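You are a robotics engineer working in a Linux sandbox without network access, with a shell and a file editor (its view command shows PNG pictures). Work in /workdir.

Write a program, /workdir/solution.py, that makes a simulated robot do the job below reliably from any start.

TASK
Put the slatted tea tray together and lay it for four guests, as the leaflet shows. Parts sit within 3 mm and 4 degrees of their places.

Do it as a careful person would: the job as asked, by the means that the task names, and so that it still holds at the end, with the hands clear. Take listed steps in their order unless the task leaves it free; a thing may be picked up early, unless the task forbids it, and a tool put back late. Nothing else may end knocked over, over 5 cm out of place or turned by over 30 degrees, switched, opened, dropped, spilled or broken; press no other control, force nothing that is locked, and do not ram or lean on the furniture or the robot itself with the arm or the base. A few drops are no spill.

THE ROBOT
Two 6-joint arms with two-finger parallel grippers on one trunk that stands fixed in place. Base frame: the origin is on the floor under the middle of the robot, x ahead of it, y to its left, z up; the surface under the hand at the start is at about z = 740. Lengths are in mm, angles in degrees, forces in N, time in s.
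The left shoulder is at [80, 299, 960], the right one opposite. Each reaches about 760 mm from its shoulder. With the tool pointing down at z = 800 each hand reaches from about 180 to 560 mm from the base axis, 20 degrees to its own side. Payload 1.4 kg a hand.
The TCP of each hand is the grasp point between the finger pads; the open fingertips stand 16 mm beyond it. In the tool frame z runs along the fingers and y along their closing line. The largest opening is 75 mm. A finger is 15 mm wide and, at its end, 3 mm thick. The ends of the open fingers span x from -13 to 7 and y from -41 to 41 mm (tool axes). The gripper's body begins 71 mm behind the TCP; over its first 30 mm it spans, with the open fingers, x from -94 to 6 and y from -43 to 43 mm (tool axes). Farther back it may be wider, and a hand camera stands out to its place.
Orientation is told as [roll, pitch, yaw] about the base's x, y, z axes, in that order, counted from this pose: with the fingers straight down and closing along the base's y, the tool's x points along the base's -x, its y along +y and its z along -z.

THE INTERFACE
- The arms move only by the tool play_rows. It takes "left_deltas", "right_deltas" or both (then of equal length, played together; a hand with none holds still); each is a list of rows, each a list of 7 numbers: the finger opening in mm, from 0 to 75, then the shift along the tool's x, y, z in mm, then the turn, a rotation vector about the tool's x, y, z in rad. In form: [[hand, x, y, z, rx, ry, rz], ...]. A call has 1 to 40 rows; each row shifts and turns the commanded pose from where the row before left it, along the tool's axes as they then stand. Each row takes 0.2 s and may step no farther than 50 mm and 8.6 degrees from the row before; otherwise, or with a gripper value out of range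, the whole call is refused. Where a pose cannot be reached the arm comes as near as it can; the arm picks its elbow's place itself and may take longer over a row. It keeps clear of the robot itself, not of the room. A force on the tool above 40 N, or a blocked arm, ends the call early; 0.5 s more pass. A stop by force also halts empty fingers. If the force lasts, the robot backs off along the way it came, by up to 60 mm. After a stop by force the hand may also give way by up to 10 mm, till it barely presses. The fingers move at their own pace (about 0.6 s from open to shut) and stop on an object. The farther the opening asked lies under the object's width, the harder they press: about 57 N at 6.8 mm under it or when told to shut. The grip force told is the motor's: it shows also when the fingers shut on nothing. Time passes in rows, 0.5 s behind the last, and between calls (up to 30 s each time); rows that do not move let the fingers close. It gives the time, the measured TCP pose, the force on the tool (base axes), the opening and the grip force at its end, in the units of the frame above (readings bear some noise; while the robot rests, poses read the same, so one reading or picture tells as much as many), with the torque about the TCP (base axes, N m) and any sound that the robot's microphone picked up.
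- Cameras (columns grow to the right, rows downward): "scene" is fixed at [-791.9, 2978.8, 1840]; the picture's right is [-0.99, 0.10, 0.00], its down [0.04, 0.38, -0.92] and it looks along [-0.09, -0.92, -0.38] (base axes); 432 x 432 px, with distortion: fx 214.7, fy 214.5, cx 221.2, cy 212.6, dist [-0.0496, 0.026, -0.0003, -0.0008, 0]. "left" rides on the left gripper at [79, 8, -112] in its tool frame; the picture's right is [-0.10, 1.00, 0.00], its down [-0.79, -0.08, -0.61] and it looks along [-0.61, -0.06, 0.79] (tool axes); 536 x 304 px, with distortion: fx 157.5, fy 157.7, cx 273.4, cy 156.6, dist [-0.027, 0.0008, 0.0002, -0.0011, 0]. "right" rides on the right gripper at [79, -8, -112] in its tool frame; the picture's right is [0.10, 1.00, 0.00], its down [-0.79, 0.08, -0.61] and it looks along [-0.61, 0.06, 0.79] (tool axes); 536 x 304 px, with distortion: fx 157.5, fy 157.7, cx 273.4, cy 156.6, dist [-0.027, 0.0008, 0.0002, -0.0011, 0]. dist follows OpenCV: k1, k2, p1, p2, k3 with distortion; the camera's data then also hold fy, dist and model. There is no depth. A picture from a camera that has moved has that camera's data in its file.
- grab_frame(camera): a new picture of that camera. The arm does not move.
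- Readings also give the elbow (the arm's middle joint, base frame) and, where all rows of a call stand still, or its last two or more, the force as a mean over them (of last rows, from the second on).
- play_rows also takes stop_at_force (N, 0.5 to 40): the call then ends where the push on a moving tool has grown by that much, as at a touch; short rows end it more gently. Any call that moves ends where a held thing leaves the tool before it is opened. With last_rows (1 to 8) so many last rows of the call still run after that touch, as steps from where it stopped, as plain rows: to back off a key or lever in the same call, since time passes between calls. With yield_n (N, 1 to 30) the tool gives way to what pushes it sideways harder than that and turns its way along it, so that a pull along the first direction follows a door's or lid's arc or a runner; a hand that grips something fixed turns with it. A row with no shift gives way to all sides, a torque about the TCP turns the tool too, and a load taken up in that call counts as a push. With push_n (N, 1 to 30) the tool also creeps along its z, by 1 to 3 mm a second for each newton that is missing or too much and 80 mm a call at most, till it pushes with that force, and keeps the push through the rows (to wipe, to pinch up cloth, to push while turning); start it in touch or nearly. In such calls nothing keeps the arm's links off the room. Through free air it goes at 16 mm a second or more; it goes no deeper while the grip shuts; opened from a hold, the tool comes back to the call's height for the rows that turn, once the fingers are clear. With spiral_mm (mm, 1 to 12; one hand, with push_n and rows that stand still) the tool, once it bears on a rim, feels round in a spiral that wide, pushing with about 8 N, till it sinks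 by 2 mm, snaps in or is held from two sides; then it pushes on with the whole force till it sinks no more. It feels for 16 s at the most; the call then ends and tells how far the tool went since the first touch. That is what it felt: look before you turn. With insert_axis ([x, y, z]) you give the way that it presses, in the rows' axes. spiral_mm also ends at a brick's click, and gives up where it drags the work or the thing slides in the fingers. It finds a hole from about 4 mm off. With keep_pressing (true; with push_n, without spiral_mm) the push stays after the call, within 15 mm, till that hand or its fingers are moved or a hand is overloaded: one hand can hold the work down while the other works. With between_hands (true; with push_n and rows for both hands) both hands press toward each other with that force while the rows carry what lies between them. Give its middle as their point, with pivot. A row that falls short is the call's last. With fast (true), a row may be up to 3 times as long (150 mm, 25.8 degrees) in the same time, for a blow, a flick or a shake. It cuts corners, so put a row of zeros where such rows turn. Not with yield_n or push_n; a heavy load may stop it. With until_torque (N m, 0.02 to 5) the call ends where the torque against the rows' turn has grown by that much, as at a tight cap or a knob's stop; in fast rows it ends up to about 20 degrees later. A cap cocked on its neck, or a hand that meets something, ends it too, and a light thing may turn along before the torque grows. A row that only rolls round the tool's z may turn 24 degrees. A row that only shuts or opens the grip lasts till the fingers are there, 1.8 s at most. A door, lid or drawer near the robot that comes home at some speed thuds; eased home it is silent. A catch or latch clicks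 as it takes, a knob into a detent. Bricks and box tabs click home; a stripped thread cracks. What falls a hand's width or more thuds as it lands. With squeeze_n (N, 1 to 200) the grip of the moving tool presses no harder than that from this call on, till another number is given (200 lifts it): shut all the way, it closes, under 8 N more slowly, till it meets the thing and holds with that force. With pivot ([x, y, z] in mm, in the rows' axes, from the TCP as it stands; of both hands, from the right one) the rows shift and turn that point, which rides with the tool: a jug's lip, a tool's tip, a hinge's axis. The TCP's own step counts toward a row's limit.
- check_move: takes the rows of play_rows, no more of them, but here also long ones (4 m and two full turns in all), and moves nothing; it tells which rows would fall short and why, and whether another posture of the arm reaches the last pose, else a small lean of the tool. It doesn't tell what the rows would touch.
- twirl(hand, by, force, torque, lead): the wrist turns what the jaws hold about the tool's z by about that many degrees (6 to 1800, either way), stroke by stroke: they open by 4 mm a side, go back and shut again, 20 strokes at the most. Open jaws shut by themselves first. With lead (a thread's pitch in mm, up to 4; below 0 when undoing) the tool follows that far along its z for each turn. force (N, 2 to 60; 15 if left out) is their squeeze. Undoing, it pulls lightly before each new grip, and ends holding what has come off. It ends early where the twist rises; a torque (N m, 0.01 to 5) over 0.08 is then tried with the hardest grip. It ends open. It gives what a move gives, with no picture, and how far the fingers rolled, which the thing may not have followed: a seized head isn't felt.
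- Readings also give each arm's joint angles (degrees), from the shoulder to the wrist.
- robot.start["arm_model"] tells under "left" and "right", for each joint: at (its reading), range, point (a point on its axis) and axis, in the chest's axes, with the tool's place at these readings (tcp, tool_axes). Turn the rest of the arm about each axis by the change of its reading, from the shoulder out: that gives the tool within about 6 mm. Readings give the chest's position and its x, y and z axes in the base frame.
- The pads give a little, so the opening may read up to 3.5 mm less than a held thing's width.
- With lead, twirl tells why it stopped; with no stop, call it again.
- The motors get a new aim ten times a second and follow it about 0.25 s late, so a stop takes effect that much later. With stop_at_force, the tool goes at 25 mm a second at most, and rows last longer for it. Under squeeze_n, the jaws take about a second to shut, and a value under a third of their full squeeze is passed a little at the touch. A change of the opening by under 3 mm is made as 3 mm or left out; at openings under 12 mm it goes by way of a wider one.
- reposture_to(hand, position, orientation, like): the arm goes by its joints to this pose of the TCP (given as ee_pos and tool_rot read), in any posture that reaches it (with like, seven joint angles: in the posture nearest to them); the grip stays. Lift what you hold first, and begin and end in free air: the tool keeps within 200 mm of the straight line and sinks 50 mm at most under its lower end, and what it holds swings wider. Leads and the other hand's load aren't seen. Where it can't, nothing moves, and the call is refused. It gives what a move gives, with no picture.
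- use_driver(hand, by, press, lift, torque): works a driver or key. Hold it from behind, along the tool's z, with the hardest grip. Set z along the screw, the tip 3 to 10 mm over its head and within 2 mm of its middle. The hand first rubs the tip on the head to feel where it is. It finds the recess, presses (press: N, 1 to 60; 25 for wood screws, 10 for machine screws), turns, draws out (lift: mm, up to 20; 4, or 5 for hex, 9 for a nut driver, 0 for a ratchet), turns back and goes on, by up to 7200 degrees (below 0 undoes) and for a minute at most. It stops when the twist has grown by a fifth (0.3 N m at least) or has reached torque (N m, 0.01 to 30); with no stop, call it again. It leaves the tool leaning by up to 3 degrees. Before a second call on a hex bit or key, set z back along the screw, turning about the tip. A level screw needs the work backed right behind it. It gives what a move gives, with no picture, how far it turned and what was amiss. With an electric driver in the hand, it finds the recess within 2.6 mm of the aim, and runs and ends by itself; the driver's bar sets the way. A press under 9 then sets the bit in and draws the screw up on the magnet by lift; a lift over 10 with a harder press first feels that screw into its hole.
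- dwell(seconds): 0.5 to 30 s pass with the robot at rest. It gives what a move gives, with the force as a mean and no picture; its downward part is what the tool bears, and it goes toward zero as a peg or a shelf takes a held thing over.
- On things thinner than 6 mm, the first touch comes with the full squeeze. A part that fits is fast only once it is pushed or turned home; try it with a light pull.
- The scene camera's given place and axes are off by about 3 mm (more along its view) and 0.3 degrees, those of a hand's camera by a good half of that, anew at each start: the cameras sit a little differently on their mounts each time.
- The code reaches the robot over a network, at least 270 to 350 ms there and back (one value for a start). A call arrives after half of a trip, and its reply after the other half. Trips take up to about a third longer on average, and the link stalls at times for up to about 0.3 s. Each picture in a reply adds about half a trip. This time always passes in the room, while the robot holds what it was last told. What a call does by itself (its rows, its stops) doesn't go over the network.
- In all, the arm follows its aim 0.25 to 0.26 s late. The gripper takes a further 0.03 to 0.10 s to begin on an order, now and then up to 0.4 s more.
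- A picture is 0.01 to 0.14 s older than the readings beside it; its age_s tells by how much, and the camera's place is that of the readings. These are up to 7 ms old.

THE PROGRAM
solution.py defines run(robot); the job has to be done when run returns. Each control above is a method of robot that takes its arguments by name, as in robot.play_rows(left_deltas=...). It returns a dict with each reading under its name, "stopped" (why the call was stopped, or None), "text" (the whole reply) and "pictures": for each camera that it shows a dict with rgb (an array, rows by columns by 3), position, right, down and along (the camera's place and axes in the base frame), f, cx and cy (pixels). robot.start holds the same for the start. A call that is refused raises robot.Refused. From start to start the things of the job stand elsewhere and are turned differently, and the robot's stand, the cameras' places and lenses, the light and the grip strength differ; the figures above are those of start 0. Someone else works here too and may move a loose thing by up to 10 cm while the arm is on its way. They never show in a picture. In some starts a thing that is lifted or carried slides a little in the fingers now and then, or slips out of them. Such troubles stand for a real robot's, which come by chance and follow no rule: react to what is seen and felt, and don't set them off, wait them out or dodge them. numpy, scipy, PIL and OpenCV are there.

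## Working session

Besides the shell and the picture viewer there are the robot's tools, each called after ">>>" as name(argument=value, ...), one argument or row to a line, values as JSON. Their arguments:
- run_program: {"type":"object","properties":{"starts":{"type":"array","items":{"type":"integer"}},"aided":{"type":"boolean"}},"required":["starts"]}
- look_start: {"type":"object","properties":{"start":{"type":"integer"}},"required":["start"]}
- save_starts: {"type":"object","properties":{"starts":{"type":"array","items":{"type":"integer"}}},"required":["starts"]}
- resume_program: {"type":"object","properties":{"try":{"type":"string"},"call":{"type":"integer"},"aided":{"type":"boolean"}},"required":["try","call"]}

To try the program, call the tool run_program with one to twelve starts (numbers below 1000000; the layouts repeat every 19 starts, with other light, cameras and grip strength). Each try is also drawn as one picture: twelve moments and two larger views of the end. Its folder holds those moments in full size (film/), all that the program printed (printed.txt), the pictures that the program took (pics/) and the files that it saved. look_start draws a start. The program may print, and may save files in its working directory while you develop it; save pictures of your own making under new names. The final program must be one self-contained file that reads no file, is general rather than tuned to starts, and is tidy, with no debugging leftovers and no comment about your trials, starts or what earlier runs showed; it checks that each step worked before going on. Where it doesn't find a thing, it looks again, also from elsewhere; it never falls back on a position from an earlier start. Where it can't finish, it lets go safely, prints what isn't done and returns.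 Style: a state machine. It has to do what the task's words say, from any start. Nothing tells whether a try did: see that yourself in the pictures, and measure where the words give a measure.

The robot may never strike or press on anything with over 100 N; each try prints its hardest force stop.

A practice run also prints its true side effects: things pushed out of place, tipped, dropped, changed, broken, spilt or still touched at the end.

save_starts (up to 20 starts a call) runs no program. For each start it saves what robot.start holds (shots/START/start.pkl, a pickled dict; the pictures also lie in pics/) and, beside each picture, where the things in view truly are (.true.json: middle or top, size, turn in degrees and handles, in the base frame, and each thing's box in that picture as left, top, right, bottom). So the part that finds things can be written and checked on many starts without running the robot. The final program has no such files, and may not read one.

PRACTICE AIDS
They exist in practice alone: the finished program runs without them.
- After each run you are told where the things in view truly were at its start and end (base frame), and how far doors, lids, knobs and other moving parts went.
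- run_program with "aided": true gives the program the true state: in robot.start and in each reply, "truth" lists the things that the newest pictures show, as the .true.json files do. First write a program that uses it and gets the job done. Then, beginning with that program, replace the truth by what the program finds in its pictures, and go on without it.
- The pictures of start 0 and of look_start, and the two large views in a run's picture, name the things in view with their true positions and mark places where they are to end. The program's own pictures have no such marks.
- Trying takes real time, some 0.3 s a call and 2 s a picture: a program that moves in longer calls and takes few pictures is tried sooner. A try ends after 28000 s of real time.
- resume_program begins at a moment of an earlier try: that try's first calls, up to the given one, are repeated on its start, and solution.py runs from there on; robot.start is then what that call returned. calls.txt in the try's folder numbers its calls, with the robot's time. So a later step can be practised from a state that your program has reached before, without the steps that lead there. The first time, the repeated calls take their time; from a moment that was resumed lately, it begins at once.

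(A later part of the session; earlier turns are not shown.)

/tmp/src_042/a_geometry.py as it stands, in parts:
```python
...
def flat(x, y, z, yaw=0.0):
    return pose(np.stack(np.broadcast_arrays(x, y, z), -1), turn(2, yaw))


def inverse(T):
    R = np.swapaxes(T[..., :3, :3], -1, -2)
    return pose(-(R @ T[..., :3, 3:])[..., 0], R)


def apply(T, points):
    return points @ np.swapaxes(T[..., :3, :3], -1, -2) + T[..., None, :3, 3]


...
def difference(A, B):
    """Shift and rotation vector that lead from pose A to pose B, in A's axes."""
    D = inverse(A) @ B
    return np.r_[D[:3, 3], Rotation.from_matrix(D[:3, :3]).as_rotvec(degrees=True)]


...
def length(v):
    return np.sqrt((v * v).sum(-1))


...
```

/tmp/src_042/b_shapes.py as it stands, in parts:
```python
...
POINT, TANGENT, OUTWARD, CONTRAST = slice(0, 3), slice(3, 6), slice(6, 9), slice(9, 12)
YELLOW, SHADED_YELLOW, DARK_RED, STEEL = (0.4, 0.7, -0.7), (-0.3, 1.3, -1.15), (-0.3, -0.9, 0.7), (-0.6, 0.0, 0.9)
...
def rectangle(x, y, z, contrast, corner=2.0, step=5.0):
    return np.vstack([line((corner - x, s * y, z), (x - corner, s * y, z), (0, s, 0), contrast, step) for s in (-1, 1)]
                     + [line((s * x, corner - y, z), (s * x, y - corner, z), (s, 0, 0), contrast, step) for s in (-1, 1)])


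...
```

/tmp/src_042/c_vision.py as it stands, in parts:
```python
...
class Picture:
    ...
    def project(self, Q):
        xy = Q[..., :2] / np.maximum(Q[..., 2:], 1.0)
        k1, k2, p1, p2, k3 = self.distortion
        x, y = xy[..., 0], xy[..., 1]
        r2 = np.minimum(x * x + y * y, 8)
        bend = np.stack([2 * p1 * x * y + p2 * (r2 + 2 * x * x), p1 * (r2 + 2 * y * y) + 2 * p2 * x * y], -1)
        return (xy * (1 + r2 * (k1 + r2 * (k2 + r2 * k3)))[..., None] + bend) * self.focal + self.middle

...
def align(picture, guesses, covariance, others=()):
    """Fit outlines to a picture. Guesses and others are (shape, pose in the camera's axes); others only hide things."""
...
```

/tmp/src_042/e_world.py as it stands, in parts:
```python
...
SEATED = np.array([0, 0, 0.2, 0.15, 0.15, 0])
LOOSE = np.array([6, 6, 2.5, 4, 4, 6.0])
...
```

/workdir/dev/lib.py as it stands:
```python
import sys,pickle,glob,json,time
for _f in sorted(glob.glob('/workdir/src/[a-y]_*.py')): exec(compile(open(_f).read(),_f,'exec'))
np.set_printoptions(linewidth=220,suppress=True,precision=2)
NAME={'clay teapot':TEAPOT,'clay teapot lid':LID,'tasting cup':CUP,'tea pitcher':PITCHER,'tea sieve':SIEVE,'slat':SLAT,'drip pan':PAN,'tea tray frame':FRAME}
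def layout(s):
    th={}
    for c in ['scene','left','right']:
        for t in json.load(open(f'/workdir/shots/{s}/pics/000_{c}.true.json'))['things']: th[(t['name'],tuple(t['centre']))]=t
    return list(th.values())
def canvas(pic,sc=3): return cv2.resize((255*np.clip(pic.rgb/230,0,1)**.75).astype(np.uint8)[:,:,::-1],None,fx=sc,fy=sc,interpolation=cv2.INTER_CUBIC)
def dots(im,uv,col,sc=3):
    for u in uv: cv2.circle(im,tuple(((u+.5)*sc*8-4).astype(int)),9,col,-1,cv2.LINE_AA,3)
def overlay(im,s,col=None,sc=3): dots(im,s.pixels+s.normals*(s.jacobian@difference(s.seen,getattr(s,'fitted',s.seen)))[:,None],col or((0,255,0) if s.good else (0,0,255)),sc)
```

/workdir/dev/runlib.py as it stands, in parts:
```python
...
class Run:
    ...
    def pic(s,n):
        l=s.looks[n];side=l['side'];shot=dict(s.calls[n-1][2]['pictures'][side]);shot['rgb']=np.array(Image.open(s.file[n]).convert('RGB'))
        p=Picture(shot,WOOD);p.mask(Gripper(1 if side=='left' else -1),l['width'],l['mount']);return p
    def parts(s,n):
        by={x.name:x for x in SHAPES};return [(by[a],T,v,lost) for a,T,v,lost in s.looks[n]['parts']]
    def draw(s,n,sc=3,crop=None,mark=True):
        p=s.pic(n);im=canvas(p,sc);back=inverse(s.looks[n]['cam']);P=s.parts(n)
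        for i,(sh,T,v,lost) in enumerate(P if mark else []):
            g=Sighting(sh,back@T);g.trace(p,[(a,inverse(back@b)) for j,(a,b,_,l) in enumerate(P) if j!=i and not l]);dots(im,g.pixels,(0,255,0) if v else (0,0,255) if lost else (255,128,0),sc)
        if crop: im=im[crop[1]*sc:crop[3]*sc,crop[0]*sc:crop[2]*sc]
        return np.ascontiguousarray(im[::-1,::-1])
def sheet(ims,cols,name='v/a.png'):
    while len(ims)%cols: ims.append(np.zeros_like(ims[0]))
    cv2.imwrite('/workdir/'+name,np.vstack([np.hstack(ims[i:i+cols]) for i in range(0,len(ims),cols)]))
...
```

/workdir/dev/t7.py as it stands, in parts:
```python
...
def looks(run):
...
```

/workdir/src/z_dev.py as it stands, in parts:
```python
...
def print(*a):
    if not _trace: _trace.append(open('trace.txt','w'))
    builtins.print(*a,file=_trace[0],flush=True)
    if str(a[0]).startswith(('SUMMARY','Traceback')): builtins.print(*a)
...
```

```bash
cd /workdir && sed -n 1,330p src/e_world.py
```

```text
# ------------------------------------------------------------------------------------------------------------- world

SEATED = np.array([0, 0, 0.2, 0.15, 0.15, 0])
LOOSE = np.array([6, 6, 2.5, 4, 4, 6.0])
SCALE_DOUBT = 0.008
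KIT_RADIUS = 780.0
LEAFLET_HEIGHT, LEAFLET_SLOPE, LEAFLET_MARGIN = 270.0, 2.0, 18.0
MAP_CORNER, MAP_SIZE, CELL, GRID = np.array([0.0, -1100.0]), np.array([1100, 2200]), 10, 2


def cells_under(points, size):
    return tuple(np.moveaxis(((points[..., :2] - MAP_CORNER) / size).astype(int).clip(0, MAP_SIZE // size - 1), -1, 0))


def relief(parts):
    """A fine map of how high the table and these parts on it stand."""
    heights = np.full(MAP_SIZE // GRID, TABLE, np.float32)
    for part in parts:
        if not isinstance(part.parent, Hand):
            points = apply(part.pose, part.shape.skin if lean(part.pose) < 30 else part.shape.surface)
            np.maximum.at(heights, cells_under(points, GRID), points[:, 2])
    return heights


def differ(shape, A, B, shift, angle):
    """Whether two poses of a shape lie more than a shift or an angle apart."""
    change = inverse(A) @ B
    return length(change[:3, 3]) > shift or max(lean(change), abs(heading(change)) if shape.period else 0) > angle


def carry_over(T):
    """Turns a small motion of a frame into that of a frame which sits at T in it."""
    back = T[:3, :3].T
    return np.block([[back, -np.radians(back @ np.cross(np.eye(3), T[:3, 3]))], [np.zeros((3, 3)), back]])


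class Part:
    """A part lies on the table (no parent), sits on another part, or is in a hand."""

    def __init__(self, shape, slot):
        self.shape, self.slot = shape, slot
        self.parent, self.local = None, None
        self.hits = self.misses = 0
        self.in_view = self.covered = self.cramped = False

    @property
    def pose(self):
        if self.local is None:
            raise Trouble(f"it is not known where the {self.shape.name} is")
        return self.local if self.parent is None else self.parent.pose @ self.local

    @property
    def middle(self):
        return apply(self.pose, self.shape.middle[None])[0]

    @property
    def resting(self):
        """The pose, upright unless the part clearly leans."""
        return upright(self.pose) if lean(self.pose) < 6 else self.pose

    @property
    def stands_on_table(self):
        return self.parent is None and abs(self.local[2, 3] - TABLE) < 2 and lean(self.local) < 2

    @property
    def astray(self):
        """Whether the part leans, or lies on something other than the table."""
        return self.pose[2, 3] > TABLE + 5 or lean(self.pose) > 6

    @property
    def fallen(self):
        return lean(self.pose) > 45

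    @property
    def lost(self):
        return self.local is None or self.misses >= 1


class World:
    """A Kalman filter over the arms' errors and the parts' poses, and a map of where the table is bare."""

    def __init__(self, hands):
        n = len(ARM_ERRORS)
        self.hands = hands
        for i, hand in enumerate(hands):
            hand.slot, hand.parent = slice(n * i, n * i + n), None
        shapes = [shape for shape in SHAPES for _ in range(shape.count)]
        self.parts = [Part(shape, slice(2 * n + 6 * i, 2 * n + 6 * i + 6)) for i, shape in enumerate(shapes)]
        self.covariance = np.diag(np.r_[ARM_ERRORS, ARM_ERRORS, np.zeros(6 * len(shapes))] ** 2)
        self.frame = self.parts[0]
        cells = (np.moveaxis(np.indices(MAP_SIZE // CELL), 0, -1) + 0.5) * CELL + MAP_CORNER
        self.cells = np.dstack([cells, np.full(cells.shape[:2], TABLE)])
        self.bare, self.white = np.zeros((2, *cells.shape[:2]), int)
        self.occupied = np.zeros(cells.shape[:2], bool)

    def of(self, shape):
        return [part for part in self.parts if part.shape is shape]

    def known(self):
        return [part for part in self.parts if part.local is not None]

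    def load_on(self, base):
        """The lid or sieve that sits on a vessel, if there is one."""
        return next((part for part in self.known() if part.parent is base and not part.lost), None)

    def is_capped(self, base):
        """Whether a lid or sieve, on a vessel or just over it, hides its best edges."""
        return any(isinstance(base.shape, part.shape.covers) and length(part.middle - base.middle) < 90 and not part.lost
                   for part in self.known() if part.shape is not SLAT)

    def among_kit(self, points):
        """Which points are near enough to the frame not to belong to other work on the table."""
        if self.frame.lost or self.frame.hits < 2:
            return np.ones(points.shape[:-1], bool)
        return length((points - self.frame.middle)[..., :2]) < KIT_RADIUS

    # ---- the filter

    def motion(self, thing):
        """How a part or a hand moves, in its own axes, per unit of the filter's state."""
        J = np.zeros((6, len(self.covariance)))
        if isinstance(thing, Hand):
            J[:, thing.slot] = thing.sensitivity()
        elif thing is not None:
            J = carry_over(thing.local) @ self.motion(thing.parent)
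            J[:, thing.slot] += np.eye(6)
        return J

    def relative_motion(self, parts, hand):
        back, own = inverse(hand.pose), self.motion(hand)
        return np.vstack([self.motion(part) - carry_over(back @ part.pose) @ own for part in parts])

    def blur(self, part, spread):
        """Add doubt to a part's pose: in its own axes or, while it is held, in those of the tool."""
        A = carry_over(part.local if isinstance(part.parent, Hand) else np.eye(4)) * spread
        self.covariance[part.slot, part.slot] += A @ A.T

    def forget(self, part, axes, spread):
        rows = np.arange(part.slot.start, part.slot.stop)[axes]
        self.covariance[rows, :] = self.covariance[:, rows] = 0
        self.covariance[rows, rows] = np.square(spread)

    def attach(self, part, parent):
        """Let a part move with another parent from now on."""
        local = part.pose if parent is None else inverse(parent.pose) @ part.pose
        change = np.eye(len(self.covariance))
        change[part.slot] = self.motion(part) - carry_over(local) @ self.motion(parent)
        self.covariance = change @ self.covariance @ change.T
        part.parent, part.local = parent, local

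    def seat(self, part, height):
        """Take it that a part stands upright at this height over its parent."""
        part.local = flat(*part.local[:2, 3], height, heading(part.local))
        self.forget(part, [2, 3, 4], SEATED[2:5])

    def drop(self, part):
        """Take it that a part has fallen, and lies somewhere under where it was."""
        part.parent, part.local, part.misses = None, flat(*part.pose[:2, 3], TABLE, heading(part.pose)), 1
        self.forget(part, np.arange(6), SEATED + (15, 15, 0, 0, 0, 10))

    def age(self, hand):
        """An arm's wandering error fades and renews itself as the arm moves."""
        if hand.travelled:
            kept, rows = np.exp(-0.03 - hand.travelled / 40), np.arange(hand.slot.start, hand.slot.stop)[WANDER]
            self.covariance[rows, :] *= kept
            self.covariance[:, rows] *= kept
            self.covariance[rows, rows] += (1 - kept ** 2) * ARM_ERRORS[WANDER] ** 2
            hand.errors[WANDER] *= kept
            hand.travelled = 0.0

    def absorb(self, hand, pairs):
        """Update the filter by sightings of parts."""
        parts, n = [part for part, _ in pairs], 6 * len(pairs)
        information, pull = np.zeros((n, n)), np.zeros(n)
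        for i, (part, s) in enumerate(pairs):
            ray, own = np.r_[s.eye, 0, 0, 0], slice(6 * i, 6 * i + 6)
            bias = np.diag(np.r_[[length(s.eye) / 900] * 3, [min(1.0, 20 / max(part.shape.half))] * 3] ** 2)
            damping = np.linalg.inv(np.eye(6) + s.information @ (bias + np.outer(ray, ray) * SCALE_DOUBT ** 2))
            information[own, own], pull[own] = damping @ s.information, damping @ s.pull
        x = np.zeros(len(self.covariance))
        for _ in range(3):
            A, back = self.relative_motion(parts, hand), inverse(hand.camera)
            miss = np.concatenate([difference(s.seen, back @ part.pose) for part, s in pairs])
            gain = self.covariance @ A.T @ np.linalg.inv(np.eye(n) + information @ A @ self.covariance @ A.T)
            step = gain @ (pull + information @ (A @ x - miss)) - x
            x += step
            for other in self.hands:
                other.errors += step[other.slot]
            for part in self.known():
                part.local = part.local @ nudge(step[part.slot])
        self.covariance -= gain @ information @ A @ self.covariance
        self.covariance = (self.covariance + self.covariance.T) / 2

    # ---- looking

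    def look(self, hand, shot=None, fallen=None):
        """Take a picture, follow the known parts in it, and search it for the lost ones, but for a kind that may have fallen over."""
        picture = hand.picture(shot)
        self.age(hand)
        for part in self.known():
            part.in_view = False
            self.blur(part, (0.3, 0.1, 0.3, 0.25, 0.5, 0.25) if part.parent is hand else (0.04, 0.04, 0, 0, 0, 0.03))
        self.track(hand, picture, fallen)
        self.weed()
        for shapes in ((SLAT, PAN, FRAME), (TEAPOT, PITCHER, SIEVE, CUP, LID)):
            self.search(hand, picture, [shape for shape in shapes if shape is not fallen])
        self.map_table(hand, picture)
        picture.camera = hand.camera
        return picture

    def scene(self, hand, but=()):
        back = inverse(hand.camera)
        return [(part.shape, back @ part.pose) for part in self.known() if part not in but and not part.lost]

    def fit(self, hand, picture, parts, extra=0.0):
        A, back = self.relative_motion(parts, hand), inverse(hand.camera)
        covariance = A @ self.covariance @ A.T + np.diag(np.resize(SEATED * 2 + 0.25 + extra, len(A)) ** 2)
        return align(picture, [(part.shape, back @ part.pose) for part in parts], covariance, self.scene(hand, parts))

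    def track(self, hand, picture, fallen):
        back = inverse(hand.camera)
        middles = {part: (back @ part.pose)[:3, 3] for part in self.known()
                   if not part.covered and not (part.lost and part.shape is fallen and part.parent is None)}
        parts = [part for part, at in middles.items() if length(at) < 330 + 5 * max(part.shape.half) and length(at) < 750
                 and at[2] > 0.3 * length(at) - max(part.shape.half)]
        if not parts:
            return
        pairs = list(zip(parts, self.fit(hand, picture, parts)))
        if self.frame in parts and self.refit_frame(hand, picture, dict(pairs)[self.frame]):
            pairs = list(zip(parts, self.fit(hand, picture, parts)))
        good = [(part, s) for part, s in pairs if s.good and (not part.lost or s.share > 0.3 and s.agreement > 0.72)]
        if good:
            self.absorb(hand, good)
        for part, s in pairs:
            if (part, s) not in good and s.amount > 10 and s.share > 0.25:
                spread = LOOSE * (1, 1, 0, 0, 0, 1) if part.stands_on_table else LOOSE
                wide, = self.fit(hand, picture, [part], spread)
                if wide.good and wide.support > 0.5 and wide.agreement > 0.75 and (wide.share > 0.45 or part.parent is hand):
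                    self.blur(part, spread)
                    self.absorb(hand, [(part, wide)])
                    good.append((part, wide))
                elif s.agreement > 0.7 and not part.lost:
                    self.absorb(hand, [(part, s)])
                    good.append((part, s))
                elif s.share > 0.4 and s.amount > 14 and part.parent is not hand:
                    self.count_miss(part, s)
            if part.parent is hand and part not in dict(good):
                good += self.find_in_hand(hand, picture, part)
        for part, s in good:
            part.hits, part.misses, part.in_view, part.sighting = part.hits + 1, 0, True, s
            if isinstance(part.parent, Part):
                part.parent.misses = 0

    def refit_frame(self, hand, picture, s):
        """The frame's edges run close side by side, so a poor fit may have taken one for another. Returns whether it had."""
        if s.good and s.amount > 30 and s.agreement < 0.85:
            wide, = self.fit(hand, picture, [self.frame], LOOSE * (0.6, 0.6, 1, 0.2, 0.2, 0.3))
            if wide.good and wide.agreement > max(0.85, s.agreement + 0.1):
                self.blur(self.frame, (1, 1, 0, 0, 0, 0.3))
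                self.absorb(hand, [(self.frame, wide)])
                return True
        return False

    def count_miss(self, part, s):
        """A picture that should show a part does not. Outlines are faint in flat views, and a part that has been put in
        its place is not given up at once."""
        steepness = s.eye[2] / length(s.eye)
        faint = s.inside > (0.5 if part.fallen else 0.35 if steepness < 0.42 else 1) or self.is_capped(part) and s.agreement > 0.25
        if steepness > (0.5 if part.parent else 0.3) and not faint:
            part.misses += 0.5 if part.parent else 1

    def weed(self):
        """Give up parts that are far from the kit and, of two that have come to follow the same thing, the less seen."""
        for part in self.known():
            if part.parent is None and not self.among_kit(part.middle):
                part.local, part.in_view = None, False
        for a, b in permutations(self.parts, 2):
            if a.shape is b.shape and not a.lost and b.local is not None and b.parent is None:
                if length(a.middle - b.middle) < 9 and (a.parent or a.hits >= b.hits):
                    b.local, b.in_view = None, False

    def compare(self, hand, picture, part, options, spread=LOOSE / 2):
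        """Sightings of a part at some poses in the tool's axes, and a score for each."""
        others, covariance = self.scene(hand, [part]), np.diag(spread) ** 2
        tries = [align(picture, [(part.shape, inverse(hand.mount) @ option)], covariance, others)[0] for option in options]
        return tries, np.array([s.good * (s.agreement + 0.3 * s.support) * s.amount / (s.amount + 3) for s in tries])

    def find_in_hand(self, hand, picture, part, options=None):
        """Try other poses for a held part: by default, those after a slide in the fingers and a swing between them."""
        if options is None:
            down = -hand.pose[2, :3]
            options = [pose(slide * down) @ pose((0, 0, 8), turn(1, swing)) @ flat(0, 0, -8) @ part.local
                       for slide in np.arange(0, 0.7 * part.shape.height + 1, 8) for swing in range(-45, 46, 15)]
        tries, scores = self.compare(hand, picture, part, options, LOOSE / 1.5)
        s = tries[scores.argmax()]
        if scores.max() < 0.8:
            return []
        part.local = hand.mount @ s.seen
        self.blur(part, LOOSE)
        self.absorb(hand, [(part, s)])
        return [(part, s)]

    def check_heading(self, hand, picture, part):
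        """From close by, make sure of which way a lip or a spout points."""
        if part.shape.period == 360 and part.in_view and part.shape.opens_to(part.sighting.eye):
            turns = flat(0, 0, 0, np.arange(0, 360, 15))
            tries, scores = self.compare(hand, picture, part, inverse(hand.pose) @ part.pose @ turns, (0.7, 0.7, 0.7, 0.7, 0.7, 6))
            best = scores.argmax() if scores.max() > scores[0] + 0.06 else 0
            turned = heading(inverse(part.pose) @ hand.camera @ tries[best].fitted)
            if scores[best] > 1.02 and abs(turned) > 4:
                part.local = part.local @ flat(0, 0, 0, turned)
                self.forget(part, [5], 10)
                self.absorb(hand, [(part, tries[best])])

    def expected(self, hand, picture):
        """For each colour, the pixels that the parts which are not lost account for."""
        masks = {colour: np.zeros_like(picture.blind) for colour in picture.colours}
        for shape, seen in self.scene(hand):
            solid = np.vstack([shape.extremes, shape.surface[:300]])
            for colour, mask in masks.items():
                if colour in (COLOUR[shape.contrast], "wood") or shape is SLAT:
                    picture.paint(mask, apply(seen, solid), int(shape is not SLAT or colour in ("yellow", "wood")))
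        return {colour: cv2.dilate(mask, np.ones((7, 7), np.uint8)) > 0 for colour, mask in masks.items()}

    def guesses(self, hand, picture, shape, patch):
        """Poses at which a shape might make a patch; an oblong's y axis points away from the robot."""
        camera = hand.camera
        rays = picture.rays(cv2.convexHull(cv2.findNonZero(patch))[:, 0]) @ camera[:3, :3].T
        for level in self.levels(shape, camera[:3, 3], rays.mean(0)) if rays[:, 2].max() < -0.2 else ():
```

```bash
cd /workdir && cat src/c_vision.py; cat dev/runlib.py; ls dev
```

```text
# ------------------------------------------------------------------------------------------------------------ vision

WOOD = np.array([128.0, 112.0, 92.0], np.float32)


def chroma(rgb):
    """Redness (against green) and coolness (blue against red) of each pixel."""
    r, g, b = np.moveaxis(np.log(rgb), -1, 0)
    return r - g + 0.85 * (b - g), b - r


class Picture:
    """A hand camera's picture, with its colours balanced on the table's wood and the gripper masked out."""

    def __init__(self, shot, wood):
        self.focal, self.middle = np.array([shot["f"], shot["fy"]]), np.array([shot["cx"], shot["cy"]])
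        self.distortion = np.array(shot["dist"], float)
        self.up = np.array([shot[axis][2] for axis in ("right", "down", "along")])
        rgb = shot["rgb"].astype(np.float32)
        self.size = np.array(rgb.shape[1::-1])
        soft = cv2.GaussianBlur(rgb, (0, 0), 1.0) + 2
        redness, coolness = chroma(soft)
        brown = (np.abs(redness + 0.025) < 0.07) & (np.abs(coolness + 0.4) < 0.27)
        self.wood = np.median(soft[brown], 0) if brown.sum() > 1500 else wood
        self.rgb = cv2.GaussianBlur(rgb, (0, 0), 0.6) * (WOOD / self.wood)
        redness, coolness = chroma(soft / self.wood)
        self.light = soft[..., 1] / self.wood[1]
        self.colours = {"red": (redness > 0.09) & (coolness < 0.45),
                        "yellow": (redness < -0.07) & (coolness < 0.2) & (self.light > 0.9),
                        "green": (redness < -0.15) & (coolness > 0.22),
                        "grey": (np.abs(redness) < 0.09) & (coolness > 0.25),
                        "wood": (np.abs(redness) < 0.06) & (np.abs(coolness) < 0.2) & (self.light > 0.45)}
        self.pale = self.colours["grey"] & (self.light > 1.2)
        self.blind, self.opening, self.mount = np.zeros(rgb.shape[:2], np.uint8), 0.0, np.eye(4)

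    def project(self, Q):
        xy = Q[..., :2] / np.maximum(Q[..., 2:], 1.0)
        k1, k2, p1, p2, k3 = self.distortion
        x, y = xy[..., 0], xy[..., 1]
        r2 = np.minimum(x * x + y * y, 8)
        bend = np.stack([2 * p1 * x * y + p2 * (r2 + 2 * x * x), p1 * (r2 + 2 * y * y) + 2 * p2 * x * y], -1)
        return (xy * (1 + r2 * (k1 + r2 * (k2 + r2 * k3)))[..., None] + bend) * self.focal + self.middle

    def rays(self, pixels):
        rays = np.c_[(pixels - self.middle) / self.focal, np.ones(len(pixels))] * 100
        for _ in range(6):
            rays[:, :2] += (pixels - self.project(rays)) / self.focal * 100
        return unit(rays)

    def paint(self, image, Q, value):
        """Fill the convex hull of points, given in the camera's axes."""
        Q = Q[Q[:, 2] > 10]
        if len(Q) > 2:
            corners = np.clip(self.project(Q), -3000, 3000).round().astype(np.int32)
            cv2.fillConvexPoly(image, cv2.convexHull(corners), value)

    def mask(self, gripper, opening, mount):
        self.opening, self.mount = opening, mount
        for solid in gripper.solids(opening)[:4]:
            for a, b in zip(solid, solid[1:]):
                self.paint(self.blind, apply(inverse(mount), np.vstack([a, b])), 1)
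        self.blind = cv2.dilate(self.blind, np.ones((7, 7), np.uint8))

    def lookup(self, image, pixels):
        at = np.clip(pixels.round(), 0, self.size - 1).astype(int)
        return image[at[..., 1], at[..., 0]]

    def shows(self, Q):
        pixels = self.project(Q)
        inside = (Q[:, 2] > 20) & (pixels > 3).all(1) & (pixels < self.size - 4).all(1)
        x, y, z = apply(self.mount, Q).T
        between_fingers = (np.abs(y) < self.opening / 2 - 1) & (self.opening > 25) & (x > -35) & (z > -45) & (z < 5)
        in_front = (x > 8) & (z < 10) | between_fingers
        return inside & (in_front | (self.lookup(self.blind, pixels) == 0))

    def steps(self, pixels, normals, contrast, reach):
        """The three likeliest colour steps along each normal: their offsets and their heights."""
        offsets = np.arange(-reach - 1, reach + 1.01, 0.5)
        across = pixels[:, None] + offsets[:, None] * normals[:, None]
        along = normals[:, None, ::-1] * (1, -1)
        colours = sum(cv2.remap(self.rgb, (across + k * along).astype(np.float32), None, cv2.INTER_CUBIC,
                                borderMode=cv2.BORDER_REPLICATE) for k in (-1, 0, 1)) / 3
        profile = (colours * contrast[:, None]).sum(2)
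        fall = profile[:, :-2] - profile[:, 2:]
        before, here, after = fall[:, :-2], fall[:, 1:-1], fall[:, 2:]
        height = np.where((here >= before) & (here > after) & (here > 2.5), here, 0)
        place = offsets[2:-2] + 0.25 * (before - after) / np.minimum(before - 2 * here + after, -1e-6)
        best = np.argsort(-np.sqrt(height) / (1 + (offsets[2:-2] / reach) ** 2), axis=1)[:, :3]
        return np.take_along_axis(place * (height > 0), best, 1), np.take_along_axis(height, best, 1)


class Sighting:
    """A shape at a pose in the camera's axes, and how well the picture bears it out."""

    def __init__(self, shape, seen):
        self.shape, self.seen, self.fitted = shape, seen, seen
        self.eye = inverse(seen)[:3, 3]

    def trace(self, picture, others):
        """Keep the edges in view, and find how they move in the picture when the shape moves."""
        E = self.shape.outline(self.eye, picture.up @ self.seen[:3, :3])
        Q = apply(self.seen, E[:, POINT])
        keep = picture.shows(Q)
        if not isinstance(self.shape, Gripper):
            keep &= ~hidden(self.shape, E[:, POINT], self.eye, -0.7)
        for shape, back in others:
            if keep.any():
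                keep[keep] = ~hidden(shape, apply(back, Q[keep]), back[:3, 3], 1.5)
            if isinstance(self.shape, shape.covers):
                keep &= shape.distance(apply(back, Q)) > 3.5
            if self.shape is LID and shape is TEAPOT:
                backed = shape.backs(E, back[:3, 3], back @ self.seen) & (E[:, CONTRAST] == CLAY).all(1)
                E[backed, POINT] -= 0.7 * E[backed, OUTWARD]
                E[backed, CONTRAST] = PALE
        self.share = keep.mean()
        self.edges = E = E[keep]
        Q = apply(self.seen, E[:, POINT])
        self.pixels = picture.project(Q)
        slope = np.stack([picture.project(Q + 0.01 * axis) - self.pixels for axis in self.seen[:3, :3].T], -1) * 100
        along, outward = (slope @ E[:, TANGENT, None])[..., 0], (slope @ E[:, OUTWARD, None])[..., 0]
        self.normals = unit(along[:, ::-1] * (1, -1))
        self.normals *= np.where((self.normals * outward).sum(1) < 0, -1, 1)[:, None]
        self.border = (E[:, CONTRAST] == self.shape.contrast).all(1)
        against_wall = (unit(Q) @ picture.up > -0.3) & picture.lookup(picture.pale, self.pixels + 5 * self.normals)
        E[self.border & against_wall, CONTRAST] = DARK
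        self.flow = np.concatenate([slope, np.radians(np.cross(E[:, None, POINT], slope))], -1)
        self.jacobian = (self.normals[:, None] @ self.flow)[:, 0]
        self.weight = np.minimum(1, 1.3 * length(along))

    def judge(self, picture, offset, weight, found):
        """Sum the edges up into what they say about the pose, and into the share that agrees in the worst direction."""
        J = self.jacobian
        self.information, self.pull = J.T @ (J * weight[:, None]), J.T @ (weight * offset)
        self.amount = self.weight.sum()
        planar = J[:, [0, 1, 5]] * (1, 1, 60 / max(self.shape.half)) if hasattr(self.shape, "half") else J[:, :3]
        whole, agreeing = (planar.T @ (planar * w[:, None]) + 0.3 * np.eye(3) for w in (self.weight, self.weight * found))
        self.support = np.linalg.eigvals(np.linalg.solve(whole, agreeing)).real.min()
        self.agreement = (self.weight * found).sum() / (self.amount + 1e-6)
        colour = picture.colours[COLOUR[self.shape.contrast]]
        inside, outside = (picture.lookup(colour, (self.pixels + d * self.normals)[self.border]) for d in (-2.5, 3))
        self.inside, self.outside = (a.sum() / (len(a) + 1e-6) for a in (inside, outside))
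        self.hollow = (self.shape is LID and LID.opens_to(self.eye)
                       and np.median(picture.lookup(picture.light, picture.project(apply(self.seen, LID.dome)))) < 0.33)

    def overlaps(self, other):
        """Whether both take the same patch of the picture for their own."""
        ours, theirs = (cv2.convexHull(s.pixels.astype(np.float32)) for s in (self, other))
        areas = sorted(map(cv2.contourArea, (ours, theirs)))
        return cv2.intersectConvexConvex(ours, theirs)[0] > 0.45 * areas[1]

    @property
    def good(self):
        return self.amount > 6 and self.support > 0.33 and self.agreement > 0.5 and not self.hollow


def pieces(mask):
    """The patches in a mask, both whole and cut apart at their necks."""
    found = []
    for size, least in ((1, 25), (7, 8), (13, 3), (21, 3)):
        disc = cv2.getStructuringElement(cv2.MORPH_ELLIPSE, (size, size))
        _, labels, stats, middles = cv2.connectedComponentsWithStats(cv2.erode(mask, disc))
        for label in np.flatnonzero(stats[1:, cv2.CC_STAT_AREA] > least) + 1:
            if all(length(middles[label] - middle) > 6 for middle in found):
                found.append(middles[label])
                yield cv2.dilate((labels == label).astype(np.uint8), disc)


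def rough_alignment(picture, sightings, covariance):
    """The likely motion that best lays the outlines round patches of their own colour."""
    root = np.linalg.cholesky(covariance + 1e-6 * np.eye(len(covariance)))
    rng, probes = np.random.default_rng(0), []
    stride = 1 + sum(len(s.pixels) for s in sightings) // 250
    for i, s in enumerate(sightings):
        image = cv2.blur(picture.colours[COLOUR[s.shape.contrast]].astype(np.float32), (5, 5))
        probes.append((image, s.pixels[::stride], s.normals[::stride], s.flow[::stride] @ root[6 * i:6 * i + 6]))
    flow = np.vstack([p[3].reshape(-1, len(root)) for p in probes])
    axes = np.linalg.svd(flow, full_matrices=False)[2][:6].T
    best = np.zeros((1, axes.shape[1]))
    for count, spread in ((1500, 1.0), (600, 0.3), (400, 0.12)):
        tries = np.vstack([best, best[rng.integers(len(best), size=count)] + spread * rng.normal(size=(count, best.shape[1]))])
        score = -0.6 * (tries ** 2).sum(1)
        for image, pixels, normals, flow in probes:
            moved = pixels + np.moveaxis(flow @ axes @ tries.T, -1, 0)
            score += (picture.lookup(image, moved - 2.5 * normals) - picture.lookup(image, moved + 2.5 * normals)).sum(1)
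        best = tries[np.argsort(-score)[:12]]
    return root @ axes @ best[0]


def align(picture, guesses, covariance, others=()):
    """Fit outlines to a picture. Guesses and others are (shape, pose in the camera's axes); others only hide things."""
    n = len(guesses)
    x = np.zeros(6 * n)

    def traced():
        sightings = [Sighting(shape, seen @ nudge(x[6 * i:6 * i + 6])) for i, (shape, seen) in enumerate(guesses)]
        backs = [(s.shape, inverse(s.seen)) for s in sightings] + [(shape, inverse(seen)) for shape, seen in others]
        for i, s in enumerate(sightings):
            s.trace(picture, backs[:i] + backs[i + 1:])
        return sightings, np.concatenate([np.full(len(s.pixels), i) for i, s in enumerate(sightings)])

    sightings, owner = traced()
    if len(owner) < 6:
        for s in sightings:
            s.judge(picture, *np.zeros((3, len(s.pixels))))
        return sightings
    blocks = covariance.reshape(n, 6, n, 6)[np.arange(n), :, np.arange(n)]
    doubt = np.concatenate([np.sqrt(((s.jacobian @ b) * s.jacobian).sum(1)) for s, b in zip(sightings, blocks)])
    if np.median(doubt) > 3:
        x = rough_alignment(picture, sightings, covariance)
        sightings, owner = traced()
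    for stage, width in enumerate((np.clip(np.percentile(doubt, 90), 1.5, 3.5), 1.2)):
        if stage:
            sightings, owner = traced()
        if not len(owner):
            break
        J, pixels, normals, density = (np.concatenate([getattr(s, a) for s in sightings])
                                       for a in ("jacobian", "pixels", "normals", "weight"))
        contrast = np.vstack([s.edges[:, CONTRAST] for s in sightings])
        places, heights = picture.steps(pixels, normals, contrast, round(2.5 * width))
        trust = (heights / (heights + 5)) ** 2 * np.sqrt(heights / (heights.max(1, keepdims=True) + 1e-6))
        full = np.zeros((len(J), n, 6))
        full[np.arange(len(J)), owner] = J
        full, start = full.reshape(len(J), -1), x.copy()
        for blur in np.geomspace(width, 0.7, 9):
            miss = places - (full @ (x - start))[:, None]
            likely = trust / (1 + (miss / blur) ** 2 / 3) ** 3
            offset = (likely * places).sum(1) / (likely.sum(1) + 1e-9)
            weight = density * likely.sum(1) / (likely.sum(1) + 0.15) / blur ** 2
            information = full.T @ (full * weight[:, None])
            x = covariance @ np.linalg.solve(np.eye(6 * n) + information @ covariance,
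                                             full.T @ (weight * offset) + information @ start)
    for i, s in enumerate(sightings):
        if not len(owner):
            s.judge(picture, *np.zeros((3, 0)))
            continue
        own = owner == i
        found = ((np.abs(miss[own]) < 0.8 + 0.4 * length(J[own, :3])[:, None]) & (heights[own] > 3)).any(1)
        s.judge(picture, offset[own], weight[own], found)
        s.fitted = s.seen @ nudge((x - start)[6 * i:6 * i + 6])
    return sightings

from lib import *
from PIL import Image
class Run:
    def __init__(s,name):
        s.dir=f'/workdir/runs/{name}';s.L=pickle.load(open(s.dir+'/log.pkl','rb'));s.looks={l['n']:l for l in s.L['looks'] if l['n']}
        files=sorted([f for f in glob.glob(s.dir+'/pics/*.png') if '/000_' not in f],key=lambda f:int(f.split('/')[-1].split('_')[0]));s.calls=[c for c in s.L['log'] if isinstance(c[2],dict)]
        grabs=[i+1 for i,c in enumerate(s.calls) if c[0]=='grab_frame'];s.file=dict(zip(grabs,files))
        if len(files)!=len(grabs): print('COUNT',len(files),len(grabs))
    def pic(s,n):
        l=s.looks[n];side=l['side'];shot=dict(s.calls[n-1][2]['pictures'][side]);shot['rgb']=np.array(Image.open(s.file[n]).convert('RGB'))
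        p=Picture(shot,WOOD);p.mask(Gripper(1 if side=='left' else -1),l['width'],l['mount']);return p
    def parts(s,n):
        by={x.name:x for x in SHAPES};return [(by[a],T,v,lost) for a,T,v,lost in s.looks[n]['parts']]
    def draw(s,n,sc=3,crop=None,mark=True):
        p=s.pic(n);im=canvas(p,sc);back=inverse(s.looks[n]['cam']);P=s.parts(n)
        for i,(sh,T,v,lost) in enumerate(P if mark else []):
            g=Sighting(sh,back@T);g.trace(p,[(a,inverse(back@b)) for j,(a,b,_,l) in enumerate(P) if j!=i and not l]);dots(im,g.pixels,(0,255,0) if v else (0,0,255) if lost else (255,128,0),sc)
        if crop: im=im[crop[1]*sc:crop[3]*sc,crop[0]*sc:crop[2]*sc]
        return np.ascontiguousarray(im[::-1,::-1])
def sheet(ims,cols,name='v/a.png'):
    while len(ims)%cols: ims.append(np.zeros_like(ims[0]))
    cv2.imwrite('/workdir/'+name,np.vstack([np.hstack(ims[i:i+cols]) for i in range(0,len(ims),cols)]))
if __name__=='__main__':
    R=Run(sys.argv[1]);mode=sys.argv[2];ns=[int(a) for a in sys.argv[3:]]
    ims=[R.draw(n,*((6,(213,90,333,200)) if mode[0]=='c' else (3,(150,50,400,250)) if mode[0]=='m' else (2,None) if mode[0]=='s' else (3,None)),mark=not mode.endswith('-')) for n in ns]
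    for im,n in zip(ims,ns): cv2.putText(im,str(n),(5,20),0,.7,(0,255,255),2)
    sheet(ims,min(len(ims),2) if mode[0] in 'cms' else 1)
ba.py
base.py
chk.py
col.py
crop.py
crops.py
cut.py
dist.py
errs.py
ex1.py
ex2.py
ex3.py
ex4.py
exlib.py
fall.py
fall2.py
feas.py
feas2.py
fin.py
final_042.py
flex.py
fr.py
gfit.py
held.py
inh.py
kfit.py
kin.py
lag.py
leaf.py
leaf2.py
lib.py
lock.py
mapv.py
mem.py
mount.py
moved.py
moves.py
off.py
old_solution.py
ortho.py
pin.py
pinch.py
pinch2.py
plan.py
poses.py
ray.py
reg.py
replay.py
res.py
runlib.py
selfv.py
sh.py
slaterr.py
slips.py
st.py
stack.py
sub.py
sync.py
t1.py
t2.py
t3.py
t4.py
t5.py
t6.py
t7.py
t8.py
t9.py
tomo.py
top.py
tr.sh
vis0.py
yawerr.py
yaws.py
```

```bash
cd /workdir/dev && python3 - <<'E'
from runlib import *
R=Run('046_start288')
ims=[R.draw(n,3,(60,0,480,250)) for n in (399,548)]
for im,n in zip(ims,(399,548)): cv2.putText(im,str(n),(5,20),0,.7,(0,255,255),2)
sheet(ims,1)
E
cat fr.py | head -40; cat replay.py | head -50
```

```text
import sys;sys.path.insert(0,'dev')
from kin import *
np.set_printoptions(linewidth=200,suppress=True,precision=2)
for run in ['005_start17']:
    M=pickle.load(open(f'runs/{run}/mov.pkl','rb'))
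    q0=None
    for i,m in enumerate(M):
        if m['tag'].startswith('fric'):
            s=m['side'];r=m['read'];qc=ik(s,*m['cmd'])[0];q=ik(s,np.array(r[s+'_ee_pos']),rpy2R(r[s+'_tool_rot']))[0]
            if q0 is None: q0=qc;p0=m['cmd'][0]
            if i%2==0: print(m['cmd'][0]-p0,np.array(r[s+'_ee_pos'])-p0,qc-q0,q-qc,r[s+'_force'])
for run in ['005_start11','005_start17','005_start6','004_start12'][:3]:
    M=pickle.load(open(f'runs/{run}/mov.pkl','rb'))
    for s in SIGN:
        E=np.array([ik(s,np.array(m['read'][s+'_ee_pos']),rpy2R(m['read'][s+'_tool_rot']))[0]-ik(s,*m['cmd'])[0] for m in M if m['side']==s])
        print(run,s,np.percentile(E,5,axis=0),np.percentile(E,95,axis=0))
# run the world model over an exploration log
from lib import *
class Fake:
    def __init__(s,st): s.start=st
def report(W,truth):
    E=[];pairs=[]
    for p in W.known():
        ts=[t for t in truth if NAME.get(t['name']) is p.shape]
        if not ts: continue
        t=min(ts,key=lambda t:length(np.array(t['centre'][:2])-p.pose[:2,3]));pairs.append((p,t))
    A=np.array([p.pose[:2,3] for p,t in pairs]);B=np.array([t['centre'][:2] for p,t in pairs]);a,b=A-A.mean(0),B-B.mean(0);th=np.degrees(np.arctan2((a[:,0]*b[:,1]-a[:,1]*b[:,0]).sum(),(a*b).sum()));r=a@turn(2,th)[:2,:2].T-b
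    return f'gauge {(A.mean(0)-B.mean(0)).round(0)} {th:.1f} '+' '.join(f"{p.shape.name[:3]}{'!' if p.lost else ''}:{length(e):.1f}"+(f"/{wrap(heading(p.pose)+th-t['yaw'],p.shape.period):.0f}" if p.shape.period else '') for (p,t),e in zip(pairs,r))
def draw(W,pic,hand):
    im=canvas(pic)
    for p in W.known():
        s=Sighting(p.shape,inverse(hand.camera)@p.pose);s.trace(pic,[(a,inverse(b)) for a,b in W.scene(hand,[p])]);dots(im,s.pixels,(0,255,0) if p.in_view else (0,0,255) if p.lost else (255,128,0))
    return np.ascontiguousarray(im[::-1,::-1])
if __name__=='__main__':
    run=sys.argv[1];s=int(run.split('start')[1]);L=pickle.load(open(f'runs/{run}/log.pkl','rb'));st=pickle.load(open(f'shots/{s%19}/start.pkl','rb'));H={k:Hand(Fake(st),k) for k in('left','right')};W=World(list(H.values()));show=[int(a) for a in sys.argv[3:]];ims=[]
    for i,l in enumerate(L[:int(sys.argv[2])]):
        h=H[l['side']];q=h.q;h.read(l['read']);h.passed([q,h.q]);t0=time.time();pic=W.look(h,l['pic']);truth=layout(s)
        if i in show: ims.append(draw(W,pic,h))
        print(i,l['side'][0],l['tag'][:6],f'{time.time()-t0:.1f}s',len(W.known()),sum(p.in_view for p in W.parts),[p.shape.name for p in W.known() if p.lost],h.errors[WANDER].round(1),report(W,truth) if i<4 or i%12==0 else '')
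    print(report(W,truth));print(H['left'].errors,H['right'].errors,sep='\n')
    if ims: cv2.imwrite('v/a.png',np.vstack(ims))
```

View /workdir/v/a.png

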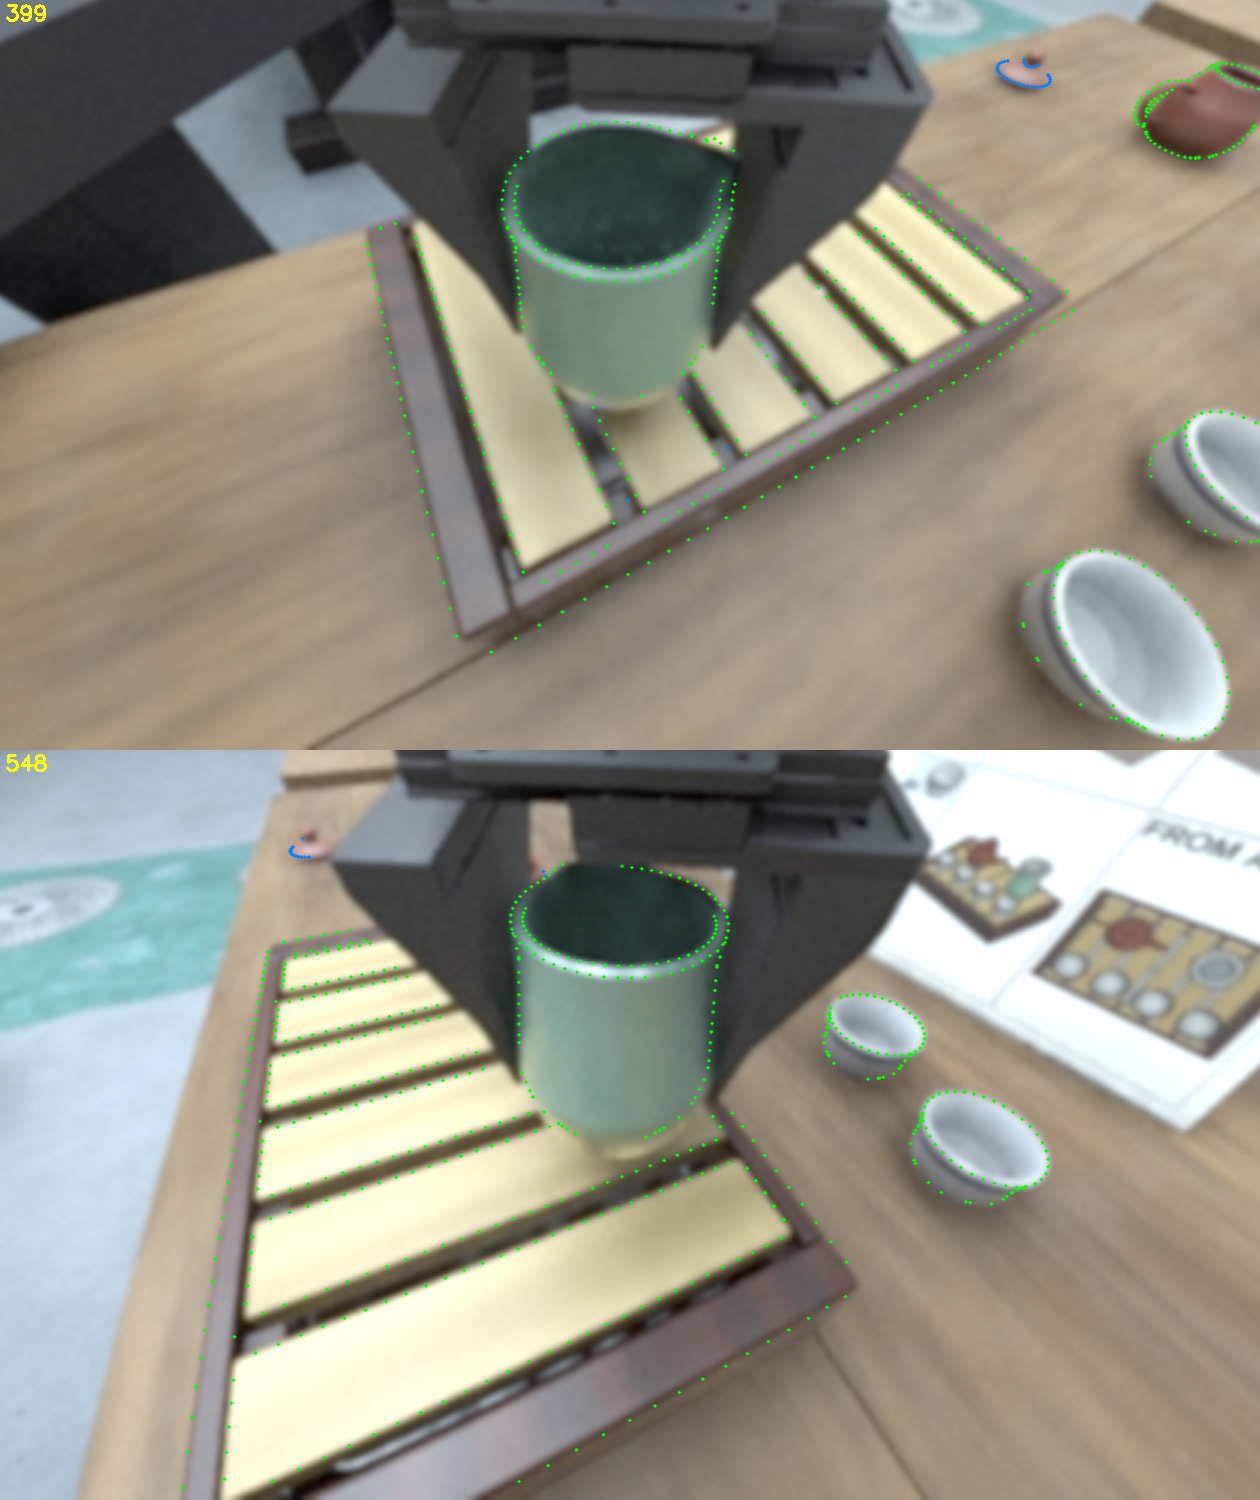

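```bash
cd /workdir/dev && cat lib.py | head -30; python3 - <<'E'
from runlib import *
np.set_printoptions(linewidth=200,suppress=True,precision=2)
R=Run('046_start288')
for n,dy in ((399,5.5),(404,6.5),(578,6.5)):
    p=R.pic(n);back=inverse(R.looks[n]['cam']);P=R.parts(n)
    F=P[0][1]
    for name,sh in (('logged',0),('true',dy),('true-',-dy)):
        D=F@flat(0,sh,0)@inverse(F)
        ontray=lambda T: length((inverse(F)@T)[:2,3])<125 and T[2,3]<790
        Q=[(a,(D@T if ontray(T) else T),v,l) for a,T,v,l in P]
        others=[(a,back@T) for a,T,v,l in Q[1:] if not l]
        for lab,spread in (('narrow',SEATED*2+0.25+np.array([1,1,1,.2,.2,.2])),('wide',LOOSE*(0.6,0.6,1,.2,.2,.3)+SEATED*2+.25)):
            s,=align(p,[(FRAME,back@Q[0][1])],np.diag(spread**2),others)
            print(n,name,lab,difference(back@F,s.fitted),f'agree {s.agreement:.2f} supp {s.support:.2f} amount {s.amount:.0f} in {s.inside:.2f} out {s.outside:.2f}')
E
```

```text
import sys,pickle,glob,json,time
for _f in sorted(glob.glob('/workdir/src/[a-y]_*.py')): exec(compile(open(_f).read(),_f,'exec'))
np.set_printoptions(linewidth=220,suppress=True,precision=2)
NAME={'clay teapot':TEAPOT,'clay teapot lid':LID,'tasting cup':CUP,'tea pitcher':PITCHER,'tea sieve':SIEVE,'slat':SLAT,'drip pan':PAN,'tea tray frame':FRAME}
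def layout(s):
    th={}
    for c in ['scene','left','right']:
        for t in json.load(open(f'/workdir/shots/{s}/pics/000_{c}.true.json'))['things']: th[(t['name'],tuple(t['centre']))]=t
    return list(th.values())
def canvas(pic,sc=3): return cv2.resize((255*np.clip(pic.rgb/230,0,1)**.75).astype(np.uint8)[:,:,::-1],None,fx=sc,fy=sc,interpolation=cv2.INTER_CUBIC)
def dots(im,uv,col,sc=3):
    for u in uv: cv2.circle(im,tuple(((u+.5)*sc*8-4).astype(int)),9,col,-1,cv2.LINE_AA,3)
def overlay(im,s,col=None,sc=3): dots(im,s.pixels+s.normals*(s.jacobian@difference(s.seen,getattr(s,'fitted',s.seen)))[:,None],col or((0,255,0) if s.good else (0,0,255)),sc)
399 logged narrow [-0.01 -0.01  0.76 -0.23 -0.54  0.03] agree 0.97 supp 0.91 amount 82 in 0.37 out 0.00
399 logged wide [-0.01  0.08  0.99 -0.16 -0.72  0.05] agree 0.96 supp 0.91 amount 82 in 0.37 out 0.00
399 true narrow [-0.    4.51  0.45 -0.   -0.42 -0.07] agree 0.58 supp 0.12 amount 85 in 0.41 out 0.01
399 true wide [-0.01  0.24  1.   -0.01 -0.78  0.02] agree 0.95 supp 0.93 amount 71 in 0.46 out 0.00
399 true- narrow [ 0.03 -4.54 -0.5   0.15  0.11 -0.07] agree 0.62 supp 0.12 amount 80 in 0.90 out 0.00
399 true- wide [-0.02 -0.04  0.94 -0.27 -0.63  0.04] agree 0.96 supp 0.88 amount 82 in 0.37 out 0.00
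404 logged narrow [ 0.07  0.57 -0.23  0.11  0.12 -0.07] agree 0.98 supp 0.93 amount 86 in 0.43 out 0.01
404 logged wide [ 0.08 -5.76 -0.33  0.58 -0.07  0.01] agree 0.92 supp 0.71 amount 69 in 0.63 out 0.00
404 true narrow [-0.02  4.99  0.09  0.18 -0.12 -0.2 ] agree 0.61 supp 0.09 amount 87 in 0.39 out 0.01
404 true wide [-0.4  -7.    1.94  0.44 -1.41 -0.18] agree 0.88 supp 0.66 amount 57 in 0.78 out 0.00
404 true- narrow [-0.01 -5.65  0.21  2.21 -1.23  0.12] agree 0.88 supp 0.51 amount 96 in 0.59 out 0.00
404 true- wide [-0.11 -5.27  1.39  2.41 -2.03  0.28] agree 0.87 supp 0.52 amount 95 in 0.61 out 0.01
578 logged narrow [ 0.06 -0.42  0.61 -0.74 -0.25  0.06] agree 0.96 supp 0.92 amount 104 in 0.35 out 0.00
578 logged wide [ 0.04 -0.56  1.15 -0.93 -0.67  0.1 ] agree 0.97 supp 0.94 amount 104 in 0.33 out 0.00
578 true narrow [-0.15  5.33  0.41 -0.07 -0.53 -0.24] agree 0.62 supp 0.08 amount 106 in 0.32 out 0.03
578 true wide [ 0.16 -1.3   1.2  -0.89 -0.79  0.33] agree 0.86 supp 0.41 amount 77 in 0.57 out 0.04
578 true- narrow [-0.29 -4.52  0.41 -0.06 -0.65 -0.31] agree 0.66 supp 0.11 amount 101 in 0.69 out 0.01
578 true- wide [-0.03 -0.34  1.21 -0.76 -0.83  0.07] agree 0.96 supp 0.94 amount 100 in 0.35 out 0.00
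```

```bash
cd /workdir/dev && python3 - <<'E'
from runlib import *
np.set_printoptions(linewidth=200,suppress=True,precision=2)
R=Run('046_start288');ims=[]
for n,dy in ((399,-5.5),(404,-6.5)):
    p=R.pic(n);back=inverse(R.looks[n]['cam']);P=R.parts(n)
    F=P[0][1]@flat(0,dy,0);seen=back@F;print(inverse(seen)[:3,3])
    sc=6;im=canvas(p,sc)
    for r,z,col in (((135.6,88.1),47.6,(0,255,0)),((135.6,88.1),0.4,(0,0,255)),((120.3,80.4),47.6,(255,0,0))):
        E=rectangle(*r,z,DARK_RED,4,14);dots(im,p.project(apply(seen,E[:,POINT])),col,sc)
    ims.append(np.ascontiguousarray(im[70*sc:200*sc,120*sc:350*sc][::-1,::-1]) if 0 else np.ascontiguousarray(im[20*sc:170*sc,120*sc:350*sc][::-1,::-1]))
sheet(ims[:1],1)
E
```

```text
[ 98.7  106.31 208.84]
[ 94.36 114.66 194.83]
```

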